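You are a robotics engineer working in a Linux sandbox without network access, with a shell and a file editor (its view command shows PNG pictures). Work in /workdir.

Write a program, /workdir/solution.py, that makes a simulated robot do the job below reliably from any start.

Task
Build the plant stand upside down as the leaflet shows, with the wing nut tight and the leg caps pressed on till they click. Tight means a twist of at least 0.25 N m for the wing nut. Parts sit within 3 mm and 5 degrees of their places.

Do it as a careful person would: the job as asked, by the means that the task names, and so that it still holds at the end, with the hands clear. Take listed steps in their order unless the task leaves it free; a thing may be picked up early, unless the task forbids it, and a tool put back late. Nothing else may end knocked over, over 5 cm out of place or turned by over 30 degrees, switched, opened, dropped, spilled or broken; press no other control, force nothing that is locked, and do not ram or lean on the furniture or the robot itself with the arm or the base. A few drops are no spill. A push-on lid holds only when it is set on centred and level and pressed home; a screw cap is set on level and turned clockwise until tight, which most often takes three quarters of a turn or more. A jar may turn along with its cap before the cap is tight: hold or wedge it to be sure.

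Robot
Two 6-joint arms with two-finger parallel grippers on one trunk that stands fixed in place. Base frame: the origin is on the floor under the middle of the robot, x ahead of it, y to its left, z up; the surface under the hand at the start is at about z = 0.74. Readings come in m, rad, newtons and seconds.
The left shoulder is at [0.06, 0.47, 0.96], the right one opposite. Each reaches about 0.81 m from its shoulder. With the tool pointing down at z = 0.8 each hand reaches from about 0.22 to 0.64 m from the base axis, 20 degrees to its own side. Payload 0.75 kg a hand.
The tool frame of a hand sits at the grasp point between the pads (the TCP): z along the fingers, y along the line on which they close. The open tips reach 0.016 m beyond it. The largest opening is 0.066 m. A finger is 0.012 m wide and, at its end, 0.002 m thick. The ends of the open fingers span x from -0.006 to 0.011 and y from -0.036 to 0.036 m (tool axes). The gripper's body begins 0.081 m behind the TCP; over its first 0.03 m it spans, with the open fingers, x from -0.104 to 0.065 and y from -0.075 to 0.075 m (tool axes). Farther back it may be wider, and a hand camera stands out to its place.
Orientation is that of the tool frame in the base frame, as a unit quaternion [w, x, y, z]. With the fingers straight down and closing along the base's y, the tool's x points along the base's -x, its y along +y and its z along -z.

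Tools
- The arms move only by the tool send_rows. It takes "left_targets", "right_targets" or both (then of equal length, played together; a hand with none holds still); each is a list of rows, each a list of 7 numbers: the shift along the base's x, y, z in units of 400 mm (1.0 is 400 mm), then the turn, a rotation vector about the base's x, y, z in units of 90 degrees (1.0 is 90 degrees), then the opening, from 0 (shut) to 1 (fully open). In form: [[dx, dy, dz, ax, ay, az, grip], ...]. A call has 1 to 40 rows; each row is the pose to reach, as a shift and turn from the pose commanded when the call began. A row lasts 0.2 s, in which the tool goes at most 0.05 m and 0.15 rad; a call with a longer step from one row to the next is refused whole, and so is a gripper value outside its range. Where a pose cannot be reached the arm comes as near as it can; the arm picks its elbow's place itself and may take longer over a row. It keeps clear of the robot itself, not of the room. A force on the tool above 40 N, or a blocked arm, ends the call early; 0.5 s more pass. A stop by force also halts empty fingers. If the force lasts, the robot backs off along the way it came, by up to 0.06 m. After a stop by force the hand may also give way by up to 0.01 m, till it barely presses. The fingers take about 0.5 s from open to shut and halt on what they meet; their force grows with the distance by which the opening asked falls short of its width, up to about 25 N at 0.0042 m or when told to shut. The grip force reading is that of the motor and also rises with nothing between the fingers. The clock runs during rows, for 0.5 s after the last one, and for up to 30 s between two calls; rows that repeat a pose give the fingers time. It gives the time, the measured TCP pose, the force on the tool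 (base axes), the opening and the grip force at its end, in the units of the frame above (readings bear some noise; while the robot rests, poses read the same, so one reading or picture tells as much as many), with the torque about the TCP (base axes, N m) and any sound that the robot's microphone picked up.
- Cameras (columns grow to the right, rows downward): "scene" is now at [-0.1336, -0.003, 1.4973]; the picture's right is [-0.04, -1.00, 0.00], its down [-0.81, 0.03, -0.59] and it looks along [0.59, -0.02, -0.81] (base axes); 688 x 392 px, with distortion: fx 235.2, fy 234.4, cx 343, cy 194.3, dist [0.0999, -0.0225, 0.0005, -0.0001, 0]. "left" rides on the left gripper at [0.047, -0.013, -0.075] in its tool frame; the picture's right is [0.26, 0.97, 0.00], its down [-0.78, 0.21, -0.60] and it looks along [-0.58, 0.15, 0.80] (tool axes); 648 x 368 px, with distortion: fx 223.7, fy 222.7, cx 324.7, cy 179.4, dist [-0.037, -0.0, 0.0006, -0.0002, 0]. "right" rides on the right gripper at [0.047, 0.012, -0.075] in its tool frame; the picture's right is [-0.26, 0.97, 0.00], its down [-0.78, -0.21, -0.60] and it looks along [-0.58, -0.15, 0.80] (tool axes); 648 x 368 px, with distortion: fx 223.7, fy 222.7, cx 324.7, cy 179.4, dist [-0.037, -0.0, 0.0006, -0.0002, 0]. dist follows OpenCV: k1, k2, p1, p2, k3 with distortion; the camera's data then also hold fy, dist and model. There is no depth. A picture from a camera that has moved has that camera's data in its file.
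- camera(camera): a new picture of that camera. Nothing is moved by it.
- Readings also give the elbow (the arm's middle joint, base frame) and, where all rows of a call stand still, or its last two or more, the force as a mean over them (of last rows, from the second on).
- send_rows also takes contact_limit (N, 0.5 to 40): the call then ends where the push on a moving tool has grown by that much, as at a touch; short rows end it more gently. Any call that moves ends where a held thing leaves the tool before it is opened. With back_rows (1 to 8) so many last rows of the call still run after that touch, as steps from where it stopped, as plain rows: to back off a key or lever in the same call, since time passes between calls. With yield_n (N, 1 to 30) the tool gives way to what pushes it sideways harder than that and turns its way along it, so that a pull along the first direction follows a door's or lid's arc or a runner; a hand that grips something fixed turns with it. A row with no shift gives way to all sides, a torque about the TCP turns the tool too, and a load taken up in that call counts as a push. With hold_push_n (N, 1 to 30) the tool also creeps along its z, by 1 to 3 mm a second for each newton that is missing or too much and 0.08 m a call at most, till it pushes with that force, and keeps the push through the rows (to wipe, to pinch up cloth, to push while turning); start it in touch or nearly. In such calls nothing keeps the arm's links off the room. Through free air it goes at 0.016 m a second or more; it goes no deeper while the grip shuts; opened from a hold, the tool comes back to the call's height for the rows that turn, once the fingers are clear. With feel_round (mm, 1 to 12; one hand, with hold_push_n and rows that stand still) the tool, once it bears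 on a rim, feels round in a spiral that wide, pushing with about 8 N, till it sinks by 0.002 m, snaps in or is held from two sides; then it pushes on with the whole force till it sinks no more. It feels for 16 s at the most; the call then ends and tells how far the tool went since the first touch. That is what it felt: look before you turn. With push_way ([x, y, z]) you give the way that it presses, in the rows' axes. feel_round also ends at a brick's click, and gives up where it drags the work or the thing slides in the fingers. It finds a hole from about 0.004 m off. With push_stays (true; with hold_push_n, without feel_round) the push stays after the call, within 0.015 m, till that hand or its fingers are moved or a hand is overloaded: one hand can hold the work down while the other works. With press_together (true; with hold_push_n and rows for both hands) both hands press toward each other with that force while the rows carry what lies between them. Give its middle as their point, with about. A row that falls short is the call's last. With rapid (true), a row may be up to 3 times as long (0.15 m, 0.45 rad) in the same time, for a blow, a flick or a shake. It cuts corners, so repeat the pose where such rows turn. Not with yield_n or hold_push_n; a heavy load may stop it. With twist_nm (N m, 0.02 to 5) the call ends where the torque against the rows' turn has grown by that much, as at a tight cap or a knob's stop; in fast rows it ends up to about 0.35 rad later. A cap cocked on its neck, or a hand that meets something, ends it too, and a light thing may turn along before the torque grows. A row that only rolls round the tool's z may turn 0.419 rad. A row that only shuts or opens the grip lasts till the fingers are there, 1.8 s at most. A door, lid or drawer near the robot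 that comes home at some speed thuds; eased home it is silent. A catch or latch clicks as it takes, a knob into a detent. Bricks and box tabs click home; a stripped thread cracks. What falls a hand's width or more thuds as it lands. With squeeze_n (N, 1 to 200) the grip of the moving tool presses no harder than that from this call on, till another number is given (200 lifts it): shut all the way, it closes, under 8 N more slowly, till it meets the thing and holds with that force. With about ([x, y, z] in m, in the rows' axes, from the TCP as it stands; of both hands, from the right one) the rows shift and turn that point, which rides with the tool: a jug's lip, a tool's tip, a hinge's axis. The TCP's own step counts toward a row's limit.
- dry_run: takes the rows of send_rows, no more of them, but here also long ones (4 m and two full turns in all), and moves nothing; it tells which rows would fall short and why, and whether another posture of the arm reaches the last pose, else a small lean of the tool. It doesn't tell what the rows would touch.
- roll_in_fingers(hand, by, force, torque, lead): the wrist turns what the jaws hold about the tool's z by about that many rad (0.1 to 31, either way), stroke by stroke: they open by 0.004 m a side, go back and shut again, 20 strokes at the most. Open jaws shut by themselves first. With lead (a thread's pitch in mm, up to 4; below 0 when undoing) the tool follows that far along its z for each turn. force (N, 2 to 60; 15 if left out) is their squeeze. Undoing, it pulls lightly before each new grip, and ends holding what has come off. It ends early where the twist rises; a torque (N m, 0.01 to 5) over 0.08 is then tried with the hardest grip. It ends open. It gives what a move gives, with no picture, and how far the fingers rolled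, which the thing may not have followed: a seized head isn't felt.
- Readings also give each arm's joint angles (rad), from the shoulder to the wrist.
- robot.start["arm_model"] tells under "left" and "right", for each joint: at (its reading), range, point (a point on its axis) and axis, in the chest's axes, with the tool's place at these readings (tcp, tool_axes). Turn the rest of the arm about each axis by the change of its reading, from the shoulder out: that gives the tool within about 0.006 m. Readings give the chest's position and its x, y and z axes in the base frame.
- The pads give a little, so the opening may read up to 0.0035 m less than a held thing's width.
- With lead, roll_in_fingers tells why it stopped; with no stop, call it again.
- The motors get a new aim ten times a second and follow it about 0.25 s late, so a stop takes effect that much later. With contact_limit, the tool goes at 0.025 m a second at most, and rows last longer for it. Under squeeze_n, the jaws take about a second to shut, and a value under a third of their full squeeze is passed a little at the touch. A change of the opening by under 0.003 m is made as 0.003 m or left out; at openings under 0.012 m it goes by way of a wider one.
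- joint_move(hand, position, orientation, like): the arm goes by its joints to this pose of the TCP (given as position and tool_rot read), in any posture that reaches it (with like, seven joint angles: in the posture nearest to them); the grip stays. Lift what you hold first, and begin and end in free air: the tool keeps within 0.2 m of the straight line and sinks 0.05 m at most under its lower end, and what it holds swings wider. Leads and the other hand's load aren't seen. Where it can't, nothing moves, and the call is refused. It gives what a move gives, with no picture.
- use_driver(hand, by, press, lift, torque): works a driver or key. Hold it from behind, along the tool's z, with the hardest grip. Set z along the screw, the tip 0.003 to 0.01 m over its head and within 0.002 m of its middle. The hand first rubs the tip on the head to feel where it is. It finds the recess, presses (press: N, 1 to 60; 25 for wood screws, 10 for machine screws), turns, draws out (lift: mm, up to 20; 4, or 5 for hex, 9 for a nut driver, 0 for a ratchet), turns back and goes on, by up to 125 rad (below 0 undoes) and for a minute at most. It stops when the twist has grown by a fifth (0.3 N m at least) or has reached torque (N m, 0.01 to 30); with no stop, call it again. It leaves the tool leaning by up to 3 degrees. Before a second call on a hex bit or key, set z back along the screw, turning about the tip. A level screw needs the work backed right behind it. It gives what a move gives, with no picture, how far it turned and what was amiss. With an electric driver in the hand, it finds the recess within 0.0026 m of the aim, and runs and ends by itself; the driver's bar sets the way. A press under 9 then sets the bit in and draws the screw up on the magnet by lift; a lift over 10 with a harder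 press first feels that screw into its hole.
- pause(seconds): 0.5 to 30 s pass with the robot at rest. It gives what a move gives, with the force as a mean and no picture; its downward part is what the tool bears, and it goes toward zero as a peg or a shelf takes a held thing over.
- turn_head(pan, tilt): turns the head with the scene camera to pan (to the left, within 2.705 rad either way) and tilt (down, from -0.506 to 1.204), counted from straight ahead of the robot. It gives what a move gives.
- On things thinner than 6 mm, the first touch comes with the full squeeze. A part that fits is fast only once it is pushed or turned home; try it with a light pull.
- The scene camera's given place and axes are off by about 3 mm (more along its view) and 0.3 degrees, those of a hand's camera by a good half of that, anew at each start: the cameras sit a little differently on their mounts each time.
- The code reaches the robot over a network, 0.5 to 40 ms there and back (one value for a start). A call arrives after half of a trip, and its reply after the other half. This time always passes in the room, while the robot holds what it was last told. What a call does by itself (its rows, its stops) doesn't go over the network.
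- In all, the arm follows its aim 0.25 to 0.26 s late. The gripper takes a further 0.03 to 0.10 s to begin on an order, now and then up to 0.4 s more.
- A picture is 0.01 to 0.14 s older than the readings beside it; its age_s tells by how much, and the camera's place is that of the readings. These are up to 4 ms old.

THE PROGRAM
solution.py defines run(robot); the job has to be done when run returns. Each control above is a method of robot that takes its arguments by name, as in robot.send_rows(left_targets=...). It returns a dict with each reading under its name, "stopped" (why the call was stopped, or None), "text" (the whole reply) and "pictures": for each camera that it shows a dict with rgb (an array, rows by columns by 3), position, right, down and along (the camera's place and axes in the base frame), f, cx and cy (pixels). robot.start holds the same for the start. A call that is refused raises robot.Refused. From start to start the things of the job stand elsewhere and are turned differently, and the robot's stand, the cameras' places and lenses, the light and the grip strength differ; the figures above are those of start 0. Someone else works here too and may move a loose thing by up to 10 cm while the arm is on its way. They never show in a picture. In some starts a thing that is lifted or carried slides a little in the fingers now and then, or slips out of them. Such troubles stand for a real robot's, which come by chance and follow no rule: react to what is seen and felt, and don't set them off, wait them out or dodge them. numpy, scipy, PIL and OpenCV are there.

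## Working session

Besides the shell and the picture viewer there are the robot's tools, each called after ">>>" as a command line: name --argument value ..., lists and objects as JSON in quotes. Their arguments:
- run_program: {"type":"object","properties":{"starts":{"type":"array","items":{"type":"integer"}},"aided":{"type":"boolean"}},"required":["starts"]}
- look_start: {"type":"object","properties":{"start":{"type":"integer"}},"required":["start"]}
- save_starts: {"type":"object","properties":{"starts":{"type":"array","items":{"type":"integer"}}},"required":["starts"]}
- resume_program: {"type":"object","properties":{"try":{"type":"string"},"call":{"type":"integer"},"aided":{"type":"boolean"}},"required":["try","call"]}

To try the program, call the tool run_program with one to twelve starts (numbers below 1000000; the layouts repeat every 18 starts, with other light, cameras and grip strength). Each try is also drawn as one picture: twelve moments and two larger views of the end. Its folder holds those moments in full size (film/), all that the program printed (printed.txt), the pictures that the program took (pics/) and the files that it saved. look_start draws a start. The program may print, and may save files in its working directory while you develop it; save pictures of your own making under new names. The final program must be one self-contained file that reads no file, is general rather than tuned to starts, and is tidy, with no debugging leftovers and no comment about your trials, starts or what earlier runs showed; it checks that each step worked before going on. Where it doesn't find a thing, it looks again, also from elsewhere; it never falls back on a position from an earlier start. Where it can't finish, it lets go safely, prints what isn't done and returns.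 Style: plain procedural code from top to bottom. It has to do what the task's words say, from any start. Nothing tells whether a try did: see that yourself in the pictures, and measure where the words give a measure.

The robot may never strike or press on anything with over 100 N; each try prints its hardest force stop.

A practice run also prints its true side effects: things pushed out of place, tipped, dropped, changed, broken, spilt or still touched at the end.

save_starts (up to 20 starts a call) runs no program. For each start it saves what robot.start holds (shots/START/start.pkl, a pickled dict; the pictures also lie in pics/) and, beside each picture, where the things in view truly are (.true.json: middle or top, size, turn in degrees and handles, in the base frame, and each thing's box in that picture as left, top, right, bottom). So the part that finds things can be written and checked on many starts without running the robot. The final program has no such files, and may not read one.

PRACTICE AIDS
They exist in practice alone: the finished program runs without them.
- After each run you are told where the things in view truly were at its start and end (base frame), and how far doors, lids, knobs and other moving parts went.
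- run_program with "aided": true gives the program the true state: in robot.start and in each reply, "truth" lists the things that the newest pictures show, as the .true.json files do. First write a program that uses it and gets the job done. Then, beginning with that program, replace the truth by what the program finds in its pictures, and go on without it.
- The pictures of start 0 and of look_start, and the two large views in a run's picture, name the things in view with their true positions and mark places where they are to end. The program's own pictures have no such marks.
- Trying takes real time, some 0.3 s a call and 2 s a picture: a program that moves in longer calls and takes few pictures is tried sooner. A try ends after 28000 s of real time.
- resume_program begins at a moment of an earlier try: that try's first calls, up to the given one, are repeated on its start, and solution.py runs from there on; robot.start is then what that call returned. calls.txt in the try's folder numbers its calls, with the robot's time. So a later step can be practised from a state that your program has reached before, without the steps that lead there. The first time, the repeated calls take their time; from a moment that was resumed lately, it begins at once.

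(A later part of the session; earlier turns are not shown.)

```bash
cd /workdir && sed -n 1400,1830p solution.py
```

```text
def grip_width(kind, grasps):
    """The nut is the wider when its wings come between the pads."""
    return 0.048 if kind == "nut" and np.any(np.abs(grasps[..., 0, 1]) > 0.3) else WIDTH[kind]


# ---------------------------------------------------------------- picking up and setting down

def held_pose(arm):
    return tool_pose(arm) @ arm["hold"]


def holding(arm):
    return abs(arm["opening"] - arm["width"] + 0.0014) < (0.008 if arm["width"] > 0.04 else 0.004)


def pinched(arm, hold):
    """The pose nearest to a hold in which the thing is midway between the pads and its flat sides lie flush with them."""
    axes = hold[:3, :3]
    if arm["load"]["kind"] in ("leg", "cap"):
        face = axes[:, np.abs(axes[1]).argmax()]
        axes = rotation(np.cross(face, (0, np.sign(face[1]), 0)) / np.sinc(np.arccos(min(1, abs(face[1]))) / np.pi)) @ axes
    return frame(axes, place_of(hold, arm["pinch"]) * (1, 0, 1) - axes @ arm["pinch"])


def check_hold(arm, view):
    """See how the thing sits between the pads now: it may have slid or swung, and the nut may have spun."""
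    kind, model, camera, hold = arm["load"]["kind"], arm["load"]["model"], inverse(arm["mount"]), pinched(arm, arm["hold"])
    effect = np.kron(np.eye(2), hold[:3, :3])
    effect[:3, 3:] = hold[:3, :3] @ np.cross(np.eye(3), arm["pinch"]).T
    swing, spin = 0.05 if kind == "leg" else 0.006, 0.1 if kind == "nut" else 0.015
    strict, lax = (effect.T @ trust(0.003, 0.0005 * give, 0.003, 0.005 * give, swing, spin) @ effect for give in (0.05, 1))

    def best_of(trials, spreads, handicap):
        fit = max((refine(view, model, camera @ trial, strict, spreads=spreads) for trial in trials), key=merit)
        fit = refine(view, model, fit["pose"], lax, spreads=NARROW)
        return dict(fit, rank=merit(fit) * handicap)

    def better(*fits):
        return max(fits, key=lambda fit: fit["rank"])

    fit, pivot = better(best_of([hold], NARROW, 1), best_of([hold], WIDE, 0.9)), frame(np.eye(3), TIP - (0, 0, 0.005))
    if kind == "nut" and fit["share"] < 0.88:
        spun = [shifted(hold, (x, 0, 0)) @ upright(0, 0, 0, turn)
                for x in (-0.002, 0, 0.002) for turn in np.linspace(-0.75, 0.75, 13)]
        fit = better(fit, best_of(spun, WIDE, 0.92))
    if fit["share"] < 0.7:
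        slides = [frame(about(1, turn), (0, 0, slide)) for slide in (0, 0.005, 0.01) for turn in np.linspace(-0.3, 0.3, 13)]
        fit = better(fit, best_of([pivot @ slide @ inverse(pivot) @ hold for slide in slides], WIDE, 0.76))
    if not holding(arm):
        raise Setback("the %s has slipped" % kind)
    good = fit["share"] > (0.45 if np.linalg.norm(difference(camera @ hold, fit["pose"])[:3]) < 0.003 else 0.62)
    if good:
        arm["hold"] = arm["mount"] @ fit["pose"]
    return good


def take_hold(job, arm, thing, grasp):
    """Go to a thing, look, and shut the fingers on it."""
    arm["width"] = grip_width(thing["kind"], grasp)
    travel(job, arm, backed(thing["pose"] @ grasp, HOVER))
    set_opening(job, arm, arm["width"] + FINGER_ROOM)
    for _ in range(3):
        view = hand_view(job, arm)
        seen = see_again(job, view, thing)
        watch(job, view)
        if tilt_of(thing["pose"]) < 1e-6:
            seen = levelled(seen, seen[2, 3])
        if thing["kind"] == "disc":
            seen = seen @ upright(0, 0, 0, yaw_of(inverse(seen) @ tool_pose(arm) @ inverse(grasp)))
        change = difference(tool_pose(arm), backed(seen @ grasp, HOVER))
        gap = clearance(obstacles(job, [thing]), apply(thing["pose"] @ grasp, gripper_points(arm["opening"]))[None])[0]
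        if np.linalg.norm(change * (1, 1, 1, 0.05, 0.05, 0.05)) < 0.008 and gap > 0.001:
            break
        if np.isinf(hand_costs(arm, obstacles(job), (thing["pose"] @ grasp)[None], arm["width"])[0]):
            raise Setback("the %s needs another grasp" % thing["kind"])
        glide(job, arm, backed(seen @ grasp, HOVER))
    glide(job, arm, backed(seen @ grasp, 0.003))
    settle(job, arm, seen @ grasp)
    set_opening(job, arm, 0)
    hold = inverse(tool_pose(arm)) @ seen
    if thing["dropped"] and arm["opening"] > 0.003:
        arm["width"] = arm["opening"] + 0.001
    if not holding(arm):
        open_and_leave(job, arm)
        lose(thing)
        raise Setback("the fingers missed the %s" % thing["kind"])
    arm.update(load=thing, grasp=grasp, pinch=place_of(grasp, TIP) if thing["kind"] == "leg" else thing["model"]["middle"])
    arm["hold"] = pinched(arm, hold)


def raise_load(job, arm, height):
    """Lift straight up; where the shoulder is too weak, by the elbow."""
    arm["burden"] = burden_of(arm["load"]["kind"], inverse(arm["hold"]))
    goal = shifted(tool_pose(arm), UP * height)
    if overloaded(arm["hand"], true_joints(arm), arm["burden"]):
        for _ in range(3):
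            steer(job, arm, goal, TIP, 0.0001, 0.002)
    else:
        glide(job, arm, goal)


def pick(job, arm, thing, grasp):
    take_hold(job, arm, thing, grasp)
    raise_load(job, arm, 0.015)
    check_hold(arm, hand_view(job, arm))


def open_and_leave(job, arm):
    set_opening(job, arm, arm["width"] + FINGER_ROOM)
    glide(job, arm, backed(tool_pose(arm), HOVER))


def let_go(job, arm):
    thing = arm["load"]
    thing["pose"] = at_rest(job, thing, held_pose(arm))
    arm.update(load=None, burden=NO_BURDEN)
    follow(job, arm, [true_joints(arm)], free=False)
    open_and_leave(job, arm)


def set_down(job, arm, spot):
    travel(job, arm, shifted(spot, UP * 0.014) @ inverse(arm["hold"]))
    view = hand_view(job, arm)
    check_hold(arm, view)
    watch(job, view)
    goal = shifted(spot, -UP * 0.002) @ inverse(arm["hold"])
    goal = shifted(goal, UP * max(0, support_height(job, spot[:3, 3]) - apply(goal, gripper_points(arm["opening"]))[:, 2].min()))
    glide(job, arm, goal, 0.008, free=False)
    steer(job, arm, goal, TIP, free=False)
    let_go(job, arm)


def slide(job, arm, spot):
    """Drag what the fingers hold over the table to a spot, making up for the lag of the soft joints."""
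    arm["burden"] = burden_of(arm["load"]["kind"], inverse(arm["hold"]))
    start, lag, done = tool_pose(arm), np.zeros(6), 0.0
    way = difference(start, levelled(spot, held_pose(arm)[2, 3]) @ inverse(arm["hold"]))
    stride = 0.02 / max(0.02, np.linalg.norm(way * (1, 1, 1, 0.1, 0.1, 0.1)))
    for _ in range(int(12 + 2 / stride)):
        behind = apart(tool_pose(arm), nudged(start, way * done))
        if done == 1 and behind < 0.005:
            break
        done = min(1, done + stride * (behind < 0.014))
        joints = backward(arm["hand"], nudged(start, way * done))
        follow(job, arm, [joints + lag], 0.012, free=False)
        lag += joints - true_joints(arm)


# ---------------------------------------------------------------- moving things to better places

def free_spots(job, thing, rest, keep_free, on_top):
    """Poses on the table, or on the bare top, at which a thing lying this way has room all round."""
    places, blocks = GROUND[::7, ::7].reshape(-1, 3), obstacles(job, [thing]) + keep_free
    size = np.linalg.norm((thing["model"]["points"] - thing["model"]["middle"])[:, :2], axis=1).max()
    places = places[(inside_table(job, places) > size + 0.02) & (places[:, 0] < 0.62)]
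    ring = np.vstack([round_edge(0, 0, 0.01, min(radius, 0.05), 16)[:, :3] for radius in (size, size / 2, 0)])
    places = places[clearance(blocks, places[:, None] + ring) > (0.012 if size > 0.04 else 0.028)]
    if on_top:
        raised = apply(job["top"]["pose"], round_edge(0, 0, 0, 0.06, 12)[:, :3])
        places = np.vstack([places, raised[clearance(obstacles(job, [thing, job["top"]]), raised[:, None] + ring) > 0.035]])
    tipped = shifted(rest, -place_of(rest, thing["model"]["middle"]) * (1, 1, 0))
    spots = (frame(about(2, ALL_ROUND + yaw_of(thing["pose"])), places[:, None]) @ tipped).reshape(-1, 4, 4)
    return spots[clearance(blocks, apply(spots, thing["model"]["points"])) > 0.014] if thing["kind"] == "leg" else spots


def sliding_room(job, arm, thing, grasp, spot):
    """The clearance on the straight way over the table."""
    start = thing["pose"] @ grasp
    poses = np.array([nudged(start, difference(start, spot @ grasp) * share) for share in np.linspace(0, 1, 16)])
    if not reachable(arm, poses).all():
        return -1.0
    points = np.vstack([gripper_points(WIDTH[thing["kind"]]), apply(inverse(grasp), thing["model"]["points"])])
    gaps = clearance(obstacles(job, [thing]), apply(poses, points))
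    return (gaps - min(gaps[0] - 0.002, 0.008)).min()


def choose_spot(job, arm, thing, grasps, costs, rest, taker, wanted, keep_free=(), sliding=False):
    """A grasp, and a spot from which the taker can then lift the thing with a wanted grasp."""
    kind, hand, middle = thing["kind"], arm["hand"], thing["model"]["middle"]
    order = np.argsort(costs)[:min(16, np.isfinite(costs).sum())]
    spots = free_spots(job, thing, rest, list(keep_free), taker is not arm and not job["built"] and kind != "leg")
    if len(order) == 0 or len(spots) == 0:
        return None
    grasps, costs, blocks = grasps[order], costs[order], obstacles(job, [thing])
    later = spots[:, None] @ wanted
    able = reachable(taker, later, 0.1)
    able[able] = ~too_heavy(taker, kind, shifted(later[able], UP * 0.02), wanted[np.nonzero(able)[1]])
    spots = spots[able.any(1) | (len(wanted) == 0)]
    before, after = backward(hand, thing["pose"] @ grasps), backward(hand, spots[:, None] @ grasps)
    places = place_of(spots, middle)
    stretch = np.linalg.norm((places - SHOULDER[taker["hand"]])[:, :2], axis=1)
    total = costs + np.abs(after - before) @ (0, 0, 0, 0.1, 0.1, 0.6 if sliding else 0.1)
    distance = np.linalg.norm(places - place_of(thing["pose"], middle), axis=1)
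    total += (5 * distance + 6 * np.maximum(0, np.abs(stretch - 0.38) - 0.07))[:, None]
    total[~reachable(arm, spots[:, None] @ grasps, 0.05)] = np.inf
    if sliding:
        start = place_of(thing["pose"], middle)
        gaps = clearance(blocks, np.linspace(start, places, 12, axis=1) * (1, 1, 0) + UP * (TABLE + 0.005))
        total[gaps < gaps.max(initial=0) - 0.004] = np.inf
    else:
        total[too_heavy(arm, kind, thing["pose"] @ grasps, grasps) & (after[..., 1] < before[:, 1] + 0.03)] = np.inf
    best = np.argsort(total, axis=None)[:min(1500, np.isfinite(total).sum())]
    spot, grasp = np.unravel_index(best, total.shape)
    total = total.ravel()[best] + hand_costs(arm, blocks, spots[spot] @ grasps[grasp], grip_width(kind, grasps))
    for k in np.argsort(total)[:min(400, np.isfinite(total).sum())]:
        if sliding and sliding_room(job, arm, thing, grasps[grasp[k]], spots[spot[k]]) < 0:
            continue
        if len(wanted) == 0 or pick_costs(job, taker, dict(thing, pose=spots[spot[k]]), wanted, blocks).min() < 2:
            return grasps[grasp[k]], spots[spot[k]]
    return None


def relocate(job, arm, thing, taker, wanted, keep_free=(), rest=None, grasps=None):
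    """Carry a thing to a better spot, or drag it if it is too heavy out there. False if neither can be done."""
    kind, rest = thing["kind"], RESTS[thing["kind"]][0] if rest is None else rest
    grasps = GRASPS[kind] if grasps is None else grasps
    costs = pick_costs(job, arm, thing, grasps, lifting=len(wanted) > 0)
    plan = choose_spot(job, arm, thing, grasps, costs, rest, taker, wanted, keep_free)
    if plan:
        pick(job, arm, thing, plan[0])
        set_down(job, arm, plan[1])
    elif kind == "leg" and thing["pose"][2, 3] < TABLE + 0.003:
        costs = pick_costs(job, arm, thing, DRAGGING_GRASPS, lifting=False)
        plan = choose_spot(job, arm, thing, DRAGGING_GRASPS, costs, rest, taker, wanted, keep_free, sliding=True)
        if plan:
            take_hold(job, arm, thing, plan[0])
            slide(job, arm, plan[1])
            check_hold(arm, hand_view(job, arm))
            let_go(job, arm)
    if plan:
        see_again(job, hand_view(job, arm), thing)
    return plan is not None


def loose(job, kind):
    return [thing for thing in job["things"] if thing["kind"] == kind and thing["pose"] is not None]


def reach_to(arm, thing):
    return np.linalg.norm((thing["pose"][:3, 3] - SHOULDER[arm["hand"]])[:2])


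def surroundings(pose, half):
    return [centred_box(half, half, -0.1, 0.2)], pose


def by_stand(job, margin=0.01):
    return [surroundings(job["top"]["pose"], TOP_HALF + margin)] if job["top"]["pose"] is not None else []


def is_by_stand(job, thing, margin):
    return clearance(by_stand(job, margin), thing["pose"][None, None, :3, 3])[0] < 0


def owner(job, thing):
    """The arm that is to fit a part: the left one takes the disc, the nut and the two legs and caps nearest to it."""
    rank = sum(reach_to(job["left"], other) < reach_to(job["left"], thing) for other in loose(job, thing["kind"]))
    return job["left" if rank < 2 else "right"]


def put_aside(job, thing, keep_free):
    """Move a thing out of the way, with whichever arm can, and leave it in its owner's reach."""
    taker, wanted = owner(job, thing), GRASPS[thing["kind"]][np.abs(GRASPS[thing["kind"]][:, 2, 2]) > 0.999]
    other = job[OTHER_HAND[taker["hand"]]]
    return (relocate(job, taker, thing, taker, wanted, keep_free)
            or relocate(job, other, thing, other if thing["kind"] == "cap" else taker, wanted, keep_free))


def arms_for(job, thing):
    return sorted((job[hand] for hand in HANDS), key=lambda arm: reach_to(arm, thing))


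def fish_out(job, thing):
    """Take a small thing that lies awkwardly by its middle, any way round, and leave it in the open."""
    pose, thing["dropped"] = thing["pose"], True
    grasps = inverse(pose) @ shifted(FISHING_GRASPS, place_of(pose, thing["model"]["middle"]))
    rest, keep_free = shifted(pose, -UP * lowest_of(thing, pose)), by_stand(job, 0.1) + [surroundings(upright(*pose[:3, 3]), 0.01)]
    from_above = grasps[FISHING_GRASPS[:, 2, 2] < -0.999]
    return any(relocate(job, arm, thing, arm, from_above, keep_free, rest, grasps) for arm in arms_for(job, thing))


def clear_round(job, arm, thing):
    """Get at a thing that is hemmed in: fish it out, or move away what stands nearest to it on the side of the arm."""
    if thing["kind"] in SMALL and fish_out(job, thing):
        return
    others = [near for near in job["things"] if near is not thing and near is not job["top"] and near["pose"] is not None]
    way = thing["pose"][:3, 3] + 0.06 * about(2, np.arctan2(*(SHOULDER[arm["hand"]] - thing["pose"][:3, 3])[1::-1]))[:, 0]
    keep_free = by_stand(job) + [surroundings(upright(*way), 0.13)]
    for near in sorted(others, key=lambda near: np.linalg.norm(near["pose"][:3, 3] - way))[:3]:
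        if np.linalg.norm(near["pose"][:3, 3] - way) < 0.17 and put_aside(job, near, keep_free):
            return
    lose(thing)
    raise Setback("the %s cannot be reached" % thing["kind"])


# ---------------------------------------------------------------- setting up what has fallen over

def on_ground(thing):
    """A level frame under the middle of a small thing, with x along the axis about which it has tipped."""
    pose = thing["pose"]
    x, y, _ = place_of(pose, thing["model"]["middle"])
    return upright(x, y, max(TABLE, lowest_of(thing, pose)), np.arctan2(pose[1, 0], pose[0, 0]))


def laid(thing, ground, tilt):
    rest = lying(thing["kind"], 0, tilt)
    return ground @ shifted(rest, -place_of(rest, thing["model"]["middle"]) * (1, 1, 0))


def mouth_is_up(view, cap, pose):
    """Whether a cap that is seen at this pose shows a dark hole inside a lighter rim."""
    lid = frame(on_ground(cap)[:3, :3], place_of(pose, cap["model"]["middle"]) + UP * CAP_HEIGHT / 2)

    def brightness(points):
        return sample(view["image"], project(view, apply(inverse(view["pose"]) @ lid, points))).mean(-1)

    rim = np.array([[(out, along, 0) for along in (-0.003, 0, 0.003)] for out in (0.008, 0.009, 0.01)])
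    sides = sorted(brightness(rim @ turn).mean(1).max() for turn in about(2, QUARTERS))
    hole = np.median(brightness(round_edge(0, 0, 0, 0.003, 16)[:, :3]))
    return hole + 2 < 0.65 * (sides[1] + 2)


def feel_cap(job, arm, cap):
    """Find out which face a fallen cap lies on: it is shorter than it is wide. Which end is open, the next look will show."""
    widths = []
    for quarter in range(2):
        grasps = inverse(cap["pose"]) @ on_ground(cap) @ GRASPS["cap"][quarter::2][np.abs(GRASPS["cap"][quarter::2, 2, 2]) > 0.95]
        costs = pick_costs(job, arm, cap, grasps)
        if np.isinf(costs).all():
            return False
        take_hold(job, arm, cap, grasps[costs.argmin()])
        widths.append(arm["opening"])
        let_go(job, arm)
    view = hand_view(job, arm)
    seen = see_again(job, view, cap)
    if abs(widths[0] - widths[1]) < 0.0012:
        cap["pose"] = at_rest(job, cap, laid(cap, on_ground(cap), np.pi * mouth_is_up(view, cap, seen)))
    else:
        poses = [laid(cap, on_ground(cap) @ upright(0, 0, 0, yaw), np.pi / 2) for yaw in QUARTERS[np.argmin(widths)::2]]
        cap["pose"] = max(poses, key=lambda pose: pose[:3, 2] @ cap["pose"][:3, 2])
    cap["dropped"] = False
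    return True


def tipping_grasps(thing):
    """Grasps that close along the axis about which a cap or the nut has tipped: the nut by the tips of its wings."""
    pose, ground = thing["pose"], on_ground(thing)
    yaw, pitch = (grid.ravel() for grid in np.meshgrid((-np.pi / 2, np.pi / 2), np.arange(-13, 20) * 0.05))
    axes = pointing_down(yaw_of(ground) + yaw, pitch)
    poses = frame(axes, place_of(pose, UP * TIPPING_HEIGHT[thing["kind"]]) - axes @ (TIP - UP * 0.004))
    lowest = apply(poses, gripper_points(0.03)[:4])[..., 2].min(1)
    return inverse(pose) @ shifted(poses, np.outer(np.maximum(0, ground[2, 3] + 0.0015 - lowest), UP))


def tip_over(job, arm, thing):
    """Pick a thing up with the hand leaning one way and set it down with the hand leaning the other;
    if there is no room for that, take it to where there is."""
    kind, tilt = thing["kind"], np.arctan2(thing["pose"][2, 1], thing["pose"][2, 2]) % (2 * np.pi)
    grasps = tipping_grasps(thing)
    for turn in (1.45, 1.3):
        rest = lying(kind, 0, tilt - turn)
        able = grasps[apply(rest @ grasps, gripper_points(0.06))[..., 2].min(1) > 0.0015]
        plan = choose_spot(job, arm, thing, able, pick_costs(job, arm, thing, able), rest, arm, able[:0], by_stand(job, 0.06))
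        if plan:
            pick(job, arm, thing, plan[0])
            set_down(job, arm, plan[1])
            thing.update(dropped=True, pose=laid(thing, on_ground(dict(thing, pose=plan[1])), np.pi / 2 * (tilt > 2.6)))
            see_again(job, hand_view(job, arm), thing)
            return True
    return relocate(job, arm, thing, arm, able, by_stand(job, 0.06), lying(kind, 0, tilt), grasps)


def take_stock(job, kinds):
    """Find the things of these kinds, and set up those that have fallen over."""
    for _ in range(12):
        find_missing(job, kinds)
        fallen = [thing for kind in kinds for thing in loose(job, kind)
                  if tilt_of(thing["pose"]) > 1 or (kind == "cap" and thing["dropped"])]
        if not fallen:
            return
        thing, arms = fallen[0], arms_for(job, fallen[0])
        remedy = feel_cap if thing["kind"] == "cap" and thing["dropped"] else tip_over
        if is_by_stand(job, thing, 0.02) or not any(remedy(job, arm, thing) for arm in arms):
            clear_round(job, arms[0], thing)
    raise Setback("the %s does not stand up" % thing["kind"])


# ---------------------------------------------------------------- fetching a part

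def make_ready(job, arm, thing, wanted):
    """One move toward having a thing where this arm can lift it with a wanted grasp."""
    if relocate(job, arm, thing, arm, wanted, by_stand(job)):
        return
    if thing["pose"][2, 3] > TABLE + 0.003 and relocate(job, arm, thing, arm, wanted[:0], by_stand(job)):
        return
    if not relocate(job, job[OTHER_HAND[arm["hand"]]], thing, arm, GRASPS[thing["kind"]][::3]):
        clear_round(job, arm, thing)


def fetch(job, arm, kind, grasps, costs, place):
    """Pick up a loose part for a place, with one of these grasps, the costs of whose later use are given."""
    if np.isinf(costs).all():
        raise Setback("the place of the %s is out of reach" % kind)
    for _ in range(5):
        take_stock(job, ["top", kind])
        things = sorted(loose(job, kind), key=lambda thing: reach_to(arm, thing))
        on_stand = [thing for thing in things if thing["pose"][2, 3] > TABLE + 0.003]
        things = on_stand or things
        totals = np.array([costs + pick_costs(job, arm, thing, grasps, lifting=apart(thing["pose"], place) > 0.015)
                           + 2 * reach_to(arm, thing) for thing in things])
        which, grasp = np.unravel_index(totals.argmin(), totals.shape)
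        if np.isfinite(totals.min()) and costs[grasp] < costs.min() + 1.5:
            pick(job, arm, things[which], grasps[grasp])
            return grasp
        make_ready(job, arm, things[0], grasps[np.argsort(costs)[:min(8, (costs < costs.min() + 1).sum())]])
    raise Setback("the %s cannot be brought within reach" % kind)


# ---------------------------------------------------------------- setting a part on the stand
# A seat is a part's pose in the frame of the top. The entry is the height above its seat at
# which a part first meets the pins, the stud or the post.

DISC_SEAT, NUT_SEAT, CAP_SEAT = PLATE_THICK, PLATE_THICK + HUB_HEIGHT, POST_HEIGHT - 0.0143
ENTRY = dict(leg=PIN_HEIGHT, disc=STUD_HEIGHT - DISC_SEAT, nut=STUD_HEIGHT - NUT_SEAT, cap=POST_HEIGHT - CAP_SEAT)
FOCUS = dict(leg=np.array([0.038, 0.038, 0.0]), disc=np.zeros(3), nut=np.zeros(3), cap=np.zeros(3))


def sight_error(view, model, pose, others, focus):
    """How well a fit in this view would place the focus sideways."""
```

```bash
cd /workdir && sed -n 1830,2399p solution.py | head -c 29500
```

```text
    """How well a fit in this view would place the focus sideways."""
    points, _, normals = visible_edges(view, model, pose, others)
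    slopes = edge_slopes(view, pose, points, normals)
    spread = np.linalg.inv(slopes.T @ slopes + trust(0.005, 0.005, 0.003, 0.02, 0.02, 0.05))
    effect = np.c_[np.eye(3), np.cross(np.eye(3), focus).T][:2]
    return np.sqrt(np.trace(effect @ spread @ effect.T))


def seat_costs(job, arm, kind, seats, grasps):
    """What it costs to bring a part to each seat with each grasp."""
    top = job["top"]
    poses = (top["pose"] @ seats)[:, None] @ grasps
    blocks = [(top["model"]["boxes"], top["pose"]), TRUNK] + job["fixtures"]
    costs = hand_costs(arm, blocks, poses.reshape(-1, 4, 4), WIDTH[kind]).reshape(poses.shape[:2])
    costs[~reachable(arm, shifted(poses, UP * (ENTRY[kind] + 0.018)), 0.01)] = np.inf
    if kind == "leg":
        view = dict(arm["lens"], blind=finger_mask(arm["lens"], arm["mount"], WIDTH[kind]))
        for k, j in zip(*np.nonzero(np.isfinite(costs))):
            torque = gravity_torque(arm["hand"], backward(arm["hand"], poses[k, j]), burden_of(kind, grasps[j]))[1]
            leg, focus = inverse(grasps[j] @ arm["mount"]), place_of(seats[k], FOCUS[kind])
            stand = inverse(shifted(poses[k, j], UP * 0.016) @ arm["mount"]) @ top["pose"]
            error = np.hypot(sight_error(view, MODELS[kind], leg, (), FOCUS[kind]),
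                             sight_error(view, top["model"], stand, [(MODELS[kind]["solids"], leg)], focus))
            lean = np.arccos(-grasps[j, 2, 2])
            costs[k, j] += error / 0.0004 + 1.2 * max(0, torque - SHOULDER_STRENGTH + 0.4) + 6 * max(0, lean - 0.2)
    return costs


def misfit(kind, place, pose):
    """Shift and turn of a part's focus away from its place."""
    focus = frame(np.eye(3), FOCUS[kind])
    return difference(place @ focus, pose @ focus)


def sight_seat(job, arm, seat, model):
    """Where the held part belongs, as the hand camera sees it now. Round parts may keep their turn."""
    view, kind = hand_view(job, arm), arm["load"]["kind"]
    if not check_hold(arm, view) or np.linalg.norm(arm["hold"][:3, 2] - arm["grasp"][2, :3]) > 0.22:
        raise Setback("the %s does not sit well in the fingers" % kind)
    place = see_again(job, view, job["top"], model) @ seat
    return place @ upright(0, 0, 0, yaw_of(inverse(place) @ held_pose(arm))) if kind in ("disc", "nut") else place


def align(job, arm, seat, model, offset):
    """Steer the held part to just above its entry; gives its place."""
    kind = arm["load"]["kind"]
    arm["burden"] = burden_of(kind, inverse(arm["hold"]))
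    for look in range(8):
        place = shifted(sight_seat(job, arm, seat, model), offset)
        above = shifted(place, UP * (ENTRY[kind] + 0.004))
        error = misfit(kind, above, held_pose(arm))
        if np.linalg.norm(error * (1, 1, 0.12, 0.012, 0.012, 0.05 if kind == "leg" else 0.015)) < 0.0006 + 0.0001 * look:
            return place
        goal, focus = above @ inverse(arm["hold"]), place_of(arm["hold"], FOCUS[kind])
        if look > 1:
            goal = nudged(tool_pose(arm), 0.65 * difference(tool_pose(arm), goal))
        if error[2] < -0.002:
            settle(job, arm, shifted(tool_pose(arm), -UP * error[2]), focus)
        settle(job, arm, goal, focus, 0.0005)
    raise Setback("the %s cannot be lined up with its place" % kind)


def bear_down(job, arm, goal, focus, push):
    """Move toward a goal while pushing down with this force."""
    mass, centre = burden_of(arm["load"]["kind"], inverse(arm["hold"]))
    arm["burden"] = (mass - push / 9.81, centre)
    steer(job, arm, goal, focus, free=False)


def sink(job, arm, place, height, hardest):
    """Lower the held part to this height over its place; where it sticks, push a little harder."""
    goal, focus, push = place @ inverse(arm["hold"]), place_of(arm["hold"], FOCUS[arm["load"]["kind"]]), 0
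    now = (place_of(tool_pose(arm), focus) - place_of(goal, focus))[2]
    while now > height + 0.0007 and push <= hardest:
        bear_down(job, arm, shifted(goal, UP * max(now - 0.003, height - 0.0015)), focus, push)
        before, now = now, (place_of(tool_pose(arm), focus) - place_of(goal, focus))[2]
        push = 0 if before - now > 0.0012 else push + 3


def insert(job, arm, seat, model, depth):
    """Line the held part up and lower it till it is this deep in; if it lands on the rim, lift it and try again."""
    kind = arm["load"]["kind"]
    for trial in range(5):
        offset = 0.0007 * about(2, 2.1 * trial)[:, 0] * (trial > 1)
        place = align(job, arm, seat, model, offset)
        sink(job, arm, place, ENTRY[kind] - depth - 0.002, 6)
        place = sight_seat(job, arm, seat, model)
        error = misfit(kind, place, held_pose(arm))
        if error[2] < ENTRY[kind] - depth and np.hypot(*error[:2]) < 0.0035 and np.hypot(*error[3:5]) < 0.06:
            return place
    raise Setback("the %s does not go on" % kind)


def bring(job, arm, kind, seats, grasps, more_costs=0):
    """Fetch a part and carry it over one of these seats, which is returned."""
    costs = seat_costs(job, arm, kind, seats, grasps) + more_costs
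    grasp = fetch(job, arm, kind, grasps, costs.min(0), job["top"]["pose"] @ seats[0])
    seat = seats[costs[:, grasp].argmin()]
    goal = shifted(job["top"]["pose"] @ seat, UP * (ENTRY[kind] + 0.017)) @ inverse(arm["hold"])
    if kind != "leg" or apart(held_pose(arm), job["top"]["pose"] @ seat) > 0.015:
        travel(job, arm, goal)
    return seat


def build_in(job, thing, seat):
    job["things"] = [other for other in job["things"] if other is not thing]
    job["top"]["model"] = joined_model(job["top"]["model"], placed_model(thing["model"], seat))
    job["built"].append((thing["kind"], seat))


def inspect(job, arm, thing, seat):
    """Look how far the part that was let go is from its seat."""
    view, kind = hand_view(job, arm), thing["kind"]
    stand = see_again(job, view, job["top"])
    fit = max((fit_resting(job, view, thing, pose, 2) for pose in (stand @ seat, thing["pose"])), key=merit)
    if not convincing(fit):
        thing["dropped"] = True
        lose(thing)
        raise Setback("the %s is not in its place" % kind)
    thing["pose"] = fit["pose"]
    return misfit(kind, stand @ seat, fit["pose"])


def confirm(job, arm, thing, seat):
    error = inspect(job, arm, thing, seat)
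    if np.abs(error[:3]).max() > 0.0022 or np.hypot(*error[3:5]) > 0.045:
        raise Setback("the %s is not right down" % thing["kind"])
    build_in(job, thing, seat)


# ---------------------------------------------------------------- getting ready

def get_bearings(job):
    """Find the table and all parts afresh, and calibrate both arms."""
    view = scene_view(job)
    for thing in job["things"][1:]:
        thing.update({"pose": None, "seen before": False, "zone": []})
    find_table(job, view)
    find_fixtures(job, view)
    find_things(job, view, LARGE)
    find_missing(job, ["top"])
    for hand in HANDS:
        if not job[hand]["calibrated"]:
            calibrate_arm(job, job[hand])
    find_missing(job, LARGE + SMALL)


def share_out(top_pose):
    """Hand, seat and reach for each corner: two to an arm, the right arm's and the farther one first."""
    reach = {hand: [np.linalg.norm(((top_pose @ seat)[:3, 3] - SHOULDER[hand])[:2]) for seat in SEATS] for hand in HANDS}
    order = np.argsort(np.subtract(reach["right"], reach["left"]))
    return [(hand, SEATS[k], reach[hand][k]) for hand, corners in (("right", order[:2]), ("left", order[2:]))
            for k in sorted(corners, key=lambda k: -reach[hand][k])]


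def site_cost(job, pose, spare):
    """The longest reach to a corner, weighed against how far the top juts over the table's edge.
    The left hand has to be able to stand upright over the stud."""
    elbow = backward("left", frame(pointing_down(0), pose[:3, 3] + UP * 0.065))[2] - job["left"]["offsets"][2]
    jut = -inside_table(job, apply(pose, box_corners(MODELS["top"]["boxes"][0]))).min()
    if elbow < JOINT_LOW[2] + 0.04 + 10 * spare or jut > 0.057 - spare:
        return np.inf
    reach = max(0.53, *[reach for _, _, reach in share_out(pose)])
    return reach + 2 * max(0, reach - 0.575) + max(0, jut - 0.013)


def swept(way):
    """The room that the top takes along a way through these poses."""
    blocks = []
    for start, end in zip(way, way[1:]):
        step = difference(start, end)
        count = 2 + int(apart(start, end) / 0.025 + abs(step[5]) / 0.12)
        blocks += [surroundings(nudged(start, step * share), TOP_HALF) for share in np.linspace(0, 1, count)]
    return blocks


def in_the_way(job, way):
    things = [thing for thing in job["things"][1:] if thing["pose"] is not None and thing["pose"][2, 3] < TABLE + 0.015]
    if not things:
        return []
    points = [apply(thing["pose"], np.resize(thing["model"]["points"], MODELS["leg"]["points"].shape)) for thing in things]
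    gaps = clearance(swept(way), np.array(points))
    return [thing for thing, gap in zip(things, gaps) if gap < (0.01 if thing["kind"] == "leg" else 0.022)]


def way_through(start, places, turn):
    """Poses of the top along a way. The stud turns it only as it slides, so a long turn takes extra strokes to and fro."""
    while True:
        gone = np.cumsum(np.linalg.norm(np.diff([start[:3, 3]] + places, axis=0), axis=1)) + 1e-6
        if abs(turn) < 2 * gone[-1]:
            return [start] + [upright(*place, yaw_of(start) + turn * share) for place, share in zip(places, gone / gone[-1])]
        places = places + [places[-1] + (0.05, 0, 0), places[-1]]


def best_way(job, immovable):
    """A straight or angled way for the top to a good site, with few things to clear off, and its cost. No way, if it may stay."""
    start = job["top"]["pose"]
    if job["built"] and site_cost(job, start, -0.006) < 0.8:
        return 0.0, None
    skew = (yaw_of(start) + np.pi / 4) % (np.pi / 2) - np.pi / 4
    turns = [0] if abs(skew) < 0.2 or job["built"] else [0, -skew]
    sites = [upright(x, y, start[2, 3], yaw_of(start) + turn)
             for x in np.arange(0.35, 0.52, 0.01) for y in np.arange(-0.08, 0.15, 0.01) for turn in turns]
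    costs = np.array([site_cost(job, site, 0.012) + 0.05 * apart(site, start) + 0.02 * abs(difference(site, start)[5])
                      for site in sites])
    best = site_cost(job, start, 0) - 0.022, None
    for k in np.argsort(costs)[:80]:
        here, there = start[:3, 3], sites[k][:3, 3]
        for bends in ([], [here + (there - here) * (1, 0, 0)], [here + (there - here) * (0, 1, 0)]):
            way, cost = way_through(start, bends + [there], difference(start, sites[k])[5]), costs[k] + 0.002 * len(bends)
            if cost < best[0]:
                cost += sum(np.inf if any(thing is other for other in immovable) else 0.008 for thing in in_the_way(job, way))
                best = min(best, (cost, way), key=lambda option: option[0])
    return best


def place_top(job):
    """Draw the top by its stud to where both arms can work on it, best with a pad square behind the stud."""
    top, immovable = job["top"], []
    for _ in range(12):
        find_missing(job, ["top"])
        cost, way = best_way(job, immovable)
        if np.isinf(cost) and not immovable:
            raise Setback("there is no good place for the top")
        if np.isinf(cost):
            clear_round(job, owner(job, immovable[0]), immovable[0])
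            immovable = []
            continue
        if way is None:
            return
        blockers = in_the_way(job, way)
        if blockers:
            if not any(put_aside(job, thing, swept(way) + [surroundings(way[-1], TOP_HALF + 0.04)]) for thing in blockers):
                immovable += blockers[:1]
            continue
        strokes = np.diff(np.array(way)[:, :3, 3], axis=0)
        askew = np.abs((top["pose"] @ GRASPS["top"])[:, :3, 0] @ strokes.T).sum(1) / np.linalg.norm(strokes, axis=1).sum()
        costs = [pick_costs(job, job[hand], top, GRASPS["top"]) + askew * (0.6 + len(job["built"]))
                 + sum(hand_costs(job[hand], obstacles(job, [top]), pose @ GRASPS["top"], WIDTH["top"]) for pose in way[1:])
                 for hand in HANDS]
        if np.isinf(costs).all():
            clear_round(job, nearer_arm(job, top["pose"][:3, 3]), top)
            continue
        which, grasp = np.unravel_index(np.argmin(costs), np.shape(costs))
        arm = job[HANDS[which]]
        take_hold(job, arm, top, GRASPS["top"][grasp])
        for pose in way[1:]:
            slide(job, arm, pose)
        let_go(job, arm)
        see_again(job, hand_view(job, arm), top)
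    raise Setback("the top does not stay in its place")


def gather_parts(job):
    """While the top is still bare, move the parts that the growing stand would put out of reach."""
    for _ in range(8):
        take_stock(job, LARGE + SMALL)
        blocks = obstacles(job) + [(MODELS["leg"]["boxes"], job["top"]["pose"] @ seat) for seat in SEATS]
        near = [thing for thing in job["things"][1:] if is_by_stand(job, thing, 0.12)]
        near = [thing for thing in near if np.isinf(pick_costs(job, owner(job, thing), thing, GRASPS[thing["kind"]], blocks)).all()
                and not (thing["kind"] == "cap" and owner(job, thing) is job["left"] and thing["pose"][1, 3] < 0)]
        if not near:
            return
        if not put_aside(job, near[0], by_stand(job, 0.01 if near[0]["kind"] == "leg" else 0.06)):
            clear_round(job, owner(job, near[0]), near[0])


def share_caps(job):
    """Give the left arm two caps while the bare top can serve to pass them over."""
    left, grasps = job["left"], GRASPS["cap"][np.abs(GRASPS["cap"][:, 2, 2]) > 0.999]
    for _ in range(8):
        take_stock(job, ["top", "cap"])
        caps = sorted(loose(job, "cap"), key=lambda cap: reach_to(left, cap))[:2]
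        far = [cap for cap in caps if pick_costs(job, left, cap, GRASPS["cap"]).min() > 0.8 and reach_to(left, cap) > 0.55]
        beyond = job["top"]["pose"][1, 3] + TOP_HALF
        near = [cap for cap in caps if is_by_stand(job, cap, 0.06) or (reach_to(left, cap) > 0.55 and cap["pose"][1, 3] < beyond)]
        if far:
            if not relocate(job, job["right"], far[0], left, GRASPS["cap"][np.abs(GRASPS["cap"][:, 2, 2]) > 0.98]):
                make_ready(job, job["right"], far[0], grasps)
        elif near:
            if not relocate(job, left, near[0], left, grasps, by_stand(job, 0.05)):
                make_ready(job, left, near[0], grasps)
        else:
            return
    raise Setback("the caps cannot be shared out")


# ---------------------------------------------------------------- the steps of the leaflet

def next_corner(job, kind):
    """The arm and the leg's seat at the next corner that lacks a part of this kind."""
    done = [seat for built, seat in job["built"] if built == kind]
    return next((job[hand], seat) for hand, seat, _ in share_out(job["top"]["pose"])
                if all(apart(seat, other) > 0.01 for other in done))


def fit_leg(job):
    place_top(job)
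    arm, seat = next_corner(job, "leg")
    bring(job, arm, "leg", seat[None], GRASPS["leg"])
    leg = arm["load"]
    sink(job, arm, insert(job, arm, seat, None, 0.003), 0, 6)
    let_go(job, arm)
    confirm(job, arm, leg, seat)


def fit_disc(job):
    place_top(job)
    arm, grasps = job["left"], GRASPS["disc"][np.abs(GRASPS["disc"][:, 2, 2]) > 0.95]
    seat = bring(job, arm, "disc", upright(0, 0, DISC_SEAT, ALL_ROUND), grasps)
    disc = arm["load"]
    sink(job, arm, insert(job, arm, seat, None, 0.004), 0, 6)
    let_go(job, arm)
    confirm(job, arm, disc, upright(0, 0, DISC_SEAT))


def roll(job, arm, angle):
    """Turn the wrist alone to this angle. The nut shifts a little in the fingers, which may stop the call."""
    try:
        send_aims(job, arm, [np.r_[arm["aim"][:5], angle]])
    except Setback:
        if arm["opening"] < 0.012:
            raise


def start_nut(job, arm):
    """Set the nut on the stud, give it nearly a turn, and try with a light pull whether the thread has taken."""
    seats = upright(0, 0, NUT_SEAT, np.arange(48) * np.pi / 24)
    rolls = backward("left", (job["top"]["pose"] @ seats)[:, None] @ SCREWING_GRASPS)[..., 5] - arm["offsets"][5]
    seat = bring(job, arm, "nut", seats, SCREWING_GRASPS, np.abs(rolls + 2.7))
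    for trial in range(4):
        sink(job, arm, align(job, arm, seat, None, 0.0007 * about(2, 2.1 * trial)[:, 0] * (trial > 0)), ENTRY["nut"] - 0.001, 3)
        arm["burden"] = (-0.25, TIP)
        follow(job, arm, [true_joints(arm)], free=False)
        for _ in range(3):
            if arm["joints"][5] < 2.7:
                roll(job, arm, 2.9)
        height, arm["burden"] = tool_pose(arm)[2, 3], (0.25, TIP)
        steer(job, arm, shifted(tool_pose(arm), UP * 0.003), TIP, free=False)
        if not holding(arm) and arm["opening"] < 0.012:
            raise Setback("the nut has slipped")
        if tool_pose(arm)[2, 3] < height + 0.0025:
            arm["load"].update(pose=levelled(held_pose(arm), TABLE + TOP_THICK + STUD_HEIGHT - 0.001), threaded=True)
            arm.update(load=None, burden=NO_BURDEN)
            follow(job, arm, [true_joints(arm)], free=False)
            return
        raise_load(job, arm, 0.006)
        roll(job, arm, -2.7)
    raise Setback("the thread does not take")


def sight_nut(job, arm, nut):
    """The nut's pose on the stud and its height over its seat."""
    view = hand_view(job, arm)
    stand, back = see_again(job, view, job["top"]), inverse(view["pose"])
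    prior, others = trust(0.0003, 0.0003, 0.002, 0.005, 0.005, 0.3), neighbours(job, view, nut)
    for height in [(inverse(job["top"]["pose"]) @ nut["pose"])[2, 3], *np.linspace(NUT_SEAT + 0.002, STUD_HEIGHT, 3)]:
        trials = sweep(view, nut["model"], stand @ upright(0, 0, np.clip(height, NUT_SEAT, STUD_HEIGHT)), 0.003, ALL_ROUND / 2)[:3]
        trials = [upright(0, 0, height + more, yaw_of(inverse(stand) @ trial)) for trial in trials for more in (0.001, -0.002)]
        fit = max((refine(view, nut["model"], back @ stand @ trial, prior, others) for trial in trials), key=merit)
        if convincing(fit):
            on_stand = inverse(stand) @ view["pose"] @ fit["pose"]
            nut.update(pose=job["top"]["pose"] @ on_stand, threaded=True)
            return stand @ on_stand, on_stand[2, 3] - NUT_SEAT
    nut.update(threaded=False, dropped=True)
    lose(nut)
    raise Setback("the nut is not to be seen on the stud")


def look_at_stud(job, arm, nut):
    """A nut that was lost near the stud may well sit on it."""
    if nut["pose"] is None:
        nut["pose"] = job["top"]["pose"] @ upright(0, 0, STUD_HEIGHT, job["chance"].random() * np.pi)
    set_opening(job, arm, FULL_OPENING)
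    travel(job, arm, backed(min(nut["pose"] @ SCREWING_GRASPS, key=lambda pose: abs(backward("left", pose)[5])), 0.02))
    try:
        sight_nut(job, arm, nut)
    except Setback:
        if nut["pose"] is not None:
            raise


def fit_nut(job):
    """Run the nut down in half turns, the last ones in small steps, till the wrist feels it tight."""
    arm, nut = job["left"], next(thing for thing in job["things"] if thing["kind"] == "nut")
    find_missing(job, ["top"])
    if nut["threaded"] or (nut["pose"] is None and np.linalg.norm((nut["last place"] - job["top"]["pose"][:3, 3])[:2]) < 0.02):
        look_at_stud(job, arm, nut)
    if not nut["threaded"]:
        start_nut(job, arm)
    for _ in range(24):
        set_opening(job, arm, FULL_OPENING)
        if arm["joints"][5] > 0:
            roll(job, arm, -0.5)
        seen, height = sight_nut(job, arm, nut)
        goals = seen @ SCREWING_GRASPS
        rolls = backward("left", goals)[:, 5] - arm["offsets"][5]
        first = np.argmin(rolls + 10 * (rolls < -2.9))
        goal = goals[first] @ frame(np.eye(3), (-0.0008, 0, -0.001))
        roll(job, arm, rolls[first])
        if np.linalg.norm((goal - tool_pose(arm))[:3, 3]) > 0.008:
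            glide(job, arm, goal)
        settle(job, arm, goal, TIP * (0, 0, 1), 0.0007)
        set_opening(job, arm, 0)
        while 0.012 < arm["opening"] < 0.026 and arm["aim"][5] < 2.85 and arm["twist"] < 0.5:
            roll(job, arm, min(2.9, arm["aim"][5] + (np.clip((0.53 - arm["twist"]) / 1.6, 0.05, 0.3) if height < 0.002 else 6)))
        if arm["twist"] >= 0.5:
            follow(job, arm, [true_joints(arm)], free=False)
            set_opening(job, arm, FULL_OPENING)
            if sight_nut(job, arm, nut)[1] < 0.0015:
                glide(job, arm, backed(tool_pose(arm), HOVER))
                build_in(job, nut, inverse(job["top"]["pose"]) @ nut["pose"])
                return
    raise Setback("the nut does not get tight")


def press(job, arm, pushes):
    """Push straight down, harder and harder, till the click is heard."""
    for push in pushes:
        if "snap" not in job["heard"]:
            arm["burden"] = (-push / 9.81, TIP)
            steer(job, arm, shifted(tool_pose(arm), -UP * 0.002), TIP, free=False)


def press_with_tips(job, arm, cap):
    """Press a cap that sits loose on its post with the shut fingertips."""
    axes = tool_pose(arm)[:3, :3]
    goal = frame(axes, place_of(cap["pose"], UP * CAP_HEIGHT) - axes @ TIP)
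    set_opening(job, arm, 0.008)
    glide(job, arm, shifted(goal, UP * 0.005))
    settle(job, arm, shifted(goal, UP * 0.005))
    press(job, arm, (3, 3, 6, 10, 15, 20, 24, 28, 32))
    arm["burden"] = NO_BURDEN
    glide(job, arm, backed(tool_pose(arm), HOVER))


def fit_cap(job):
    find_missing(job, ["top"])
    arm, corner = next_corner(job, "cap")
    model = joined_model(job["top"]["model"], dict(placed_model(MODELS["leg"], corner), solids=[], boxes=[]))
    seat = bring(job, arm, "cap", corner @ upright(0, 0, CAP_SEAT, QUARTERS), GRASPS["cap"])
    cap, job["heard"] = arm["load"], ""
    try:
        sink(job, arm, insert(job, arm, seat, model, 0.004), 0, 3)
        press(job, arm, (10, 15, 20, 24, 28))
        let_go(job, arm)
        if "snap" not in job["heard"]:
            inspect(job, arm, cap, seat)
            press_with_tips(job, arm, cap)
    except Setback:
        if "snap" not in job["heard"]:
            raise
        arm["load"] = None
    error = inspect(job, arm, cap, seat) if "snap" not in job["heard"] else np.zeros(6)
    if np.abs(error[:3]).max() > 0.001:
        raise Setback("the cap has not clicked")
    build_in(job, cap, seat)


# ---------------------------------------------------------------- the whole job

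def put_back(job, arm):
    """Set down what the hand holds, on a free spot if there is one. A cap may have been the wrong way up."""
    thing = arm["load"]
    thing["dropped"] |= thing["kind"] == "cap"
    if thing is job["top"] or lowest_of(thing, held_pose(arm)) < TABLE + 0.004:
        return let_go(job, arm)
    raise_load(job, arm, 0.015)
    thing["pose"] = held_pose(arm)
    rest = np.eye(4) if tilt_of(thing["pose"]) < 0.8 else shifted(thing["pose"], -UP * lowest_of(thing, thing["pose"]))
    grasps = np.array([inverse(arm["hold"]), arm["grasp"]])
    plan = choose_spot(job, arm, thing, grasps, np.array([0, 2]), rest, arm, grasps[:0], by_stand(job))
    if plan and not arm["stuck"]:
        arm["stuck"] = True
        set_down(job, arm, plan[1])
    else:
        sink(job, arm, shifted(thing["pose"], UP * (TABLE - lowest_of(thing, thing["pose"]))), 0, 6)
        let_go(job, arm)
        thing["dropped"] = True
    arm["stuck"] = False


def on_axis(job, pose, seats):
    """Whether a thing stands upright on the axis of one of these seats."""
    top = job["top"]["pose"]
    return top is not None and tilt_of(pose) < 0.15 and any(apart(pose, top @ seat) < 0.005 for seat in seats)


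def look_below(job, arm):
    """What has slipped out may lie right below the fingers, on its seat even; if not, it has to be looked for."""
    thing, pose, kind = arm["load"], held_pose(arm), arm["load"]["kind"]
    thing.update(dropped=thing is not job["top"], pose=pose)
    lose(thing)
    arm.update(load=None, burden=NO_BURDEN, stuck=False)
    open_and_leave(job, arm)
    view = hand_view(job, arm)
    fit = max((fit_resting(job, view, thing, shifted(pose, -UP * fall), 3) for fall in np.arange(0, 0.04, 0.006)), key=merit)
    seated = on_axis(job, fit["pose"], SEATS if kind in ("leg", "cap") else [np.eye(4)])
    landed = kind != "cap" and lowest_of(thing, fit["pose"]) < support_height(job, fit["pose"][:3, 3]) + 0.015
    if convincing(fit) and (seated or landed):
        thing.update(pose=at_rest(job, thing, fit["pose"]), dropped=kind not in ("top", "cap"), threaded=kind == "nut" and seated)


def free_hands(job):
    """After a setback: set down what is still held, and note what has slipped out."""
    for hand in HANDS:
        arm = job[hand]
        if arm["load"] and holding(arm):
            put_back(job, arm)
        elif arm["load"]:
            look_below(job, arm)
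        elif arm["grip"] == 0:
            arm["burden"] = NO_BURDEN
            open_and_leave(job, arm)


def attempt(job, step):
    """Take a step up to eight times; gives what stood in its way the last time, or None."""
    trouble = None
    for _ in range(8):
        try:
            free_hands(job)
            step(job)
            return None
        except (Setback, job["robot"].Refused) as setback:
            trouble = setback
    return trouble


def withdraw(job):
    free_hands(job)
    for hand in HANDS:
        park(job, job[hand])


def begin(robot):
    kinds = ["top"] + 4 * ["leg"] + ["disc", "nut"] + 4 * ["cap"]
    things = [{"kind": kind, "model": MODELS[kind], "pose": None, "last place": np.array([0.4, 0.0, TABLE]),
               "seen before": False, "zone": [], "dropped": False, "threaded": False} for kind in kinds]
    job = dict(robot=robot, things=things, top=things[0], built=[], table=None, fixtures=[], heard="",
               chance=np.random.default_rng(0))
    for hand in HANDS:
        job[hand] = dict(hand=hand, offsets=np.zeros(6), bias=np.zeros((2, 6)), mount=CAMERA_MOUNT[hand], calibrated=False,
                         parked=False, stuck=False, bumps=[], grip=1.0, width=0.0, load=None, burden=NO_BURDEN)
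    take_readings(job, robot.start)
    for hand in HANDS:
        calibrate_mount(job[hand], robot.start["pictures"][hand])
        take_charge(job, job[hand])
    return job


STEPS = ([("finding the parts", get_bearings), ("placing the top", place_top), ("gathering the parts", gather_parts),
          ("sharing out the caps", share_caps)]
         + [("leg %d" % number, fit_leg) for number in (1, 2, 3, 4)] + [("the disc", fit_disc), ("the wing nut", fit_nut)]
         + [("cap %d" % number, fit_cap) for number in (1, 2, 3, 4)])


def run(robot):
    job = begin(robot)
    robot.turn_head(pan=0.0, tilt=0.95)
    for k, (_, step) in enumerate(STEPS):
        trouble = attempt(job, step)
        if trouble:
            print("Stopped, because %s. Not done: %s." % (trouble, ", ".join(name for name, _ in STEPS[k:])))
            break
    else:
        print("The stand is built.")
    attempt(job, withdraw)
```

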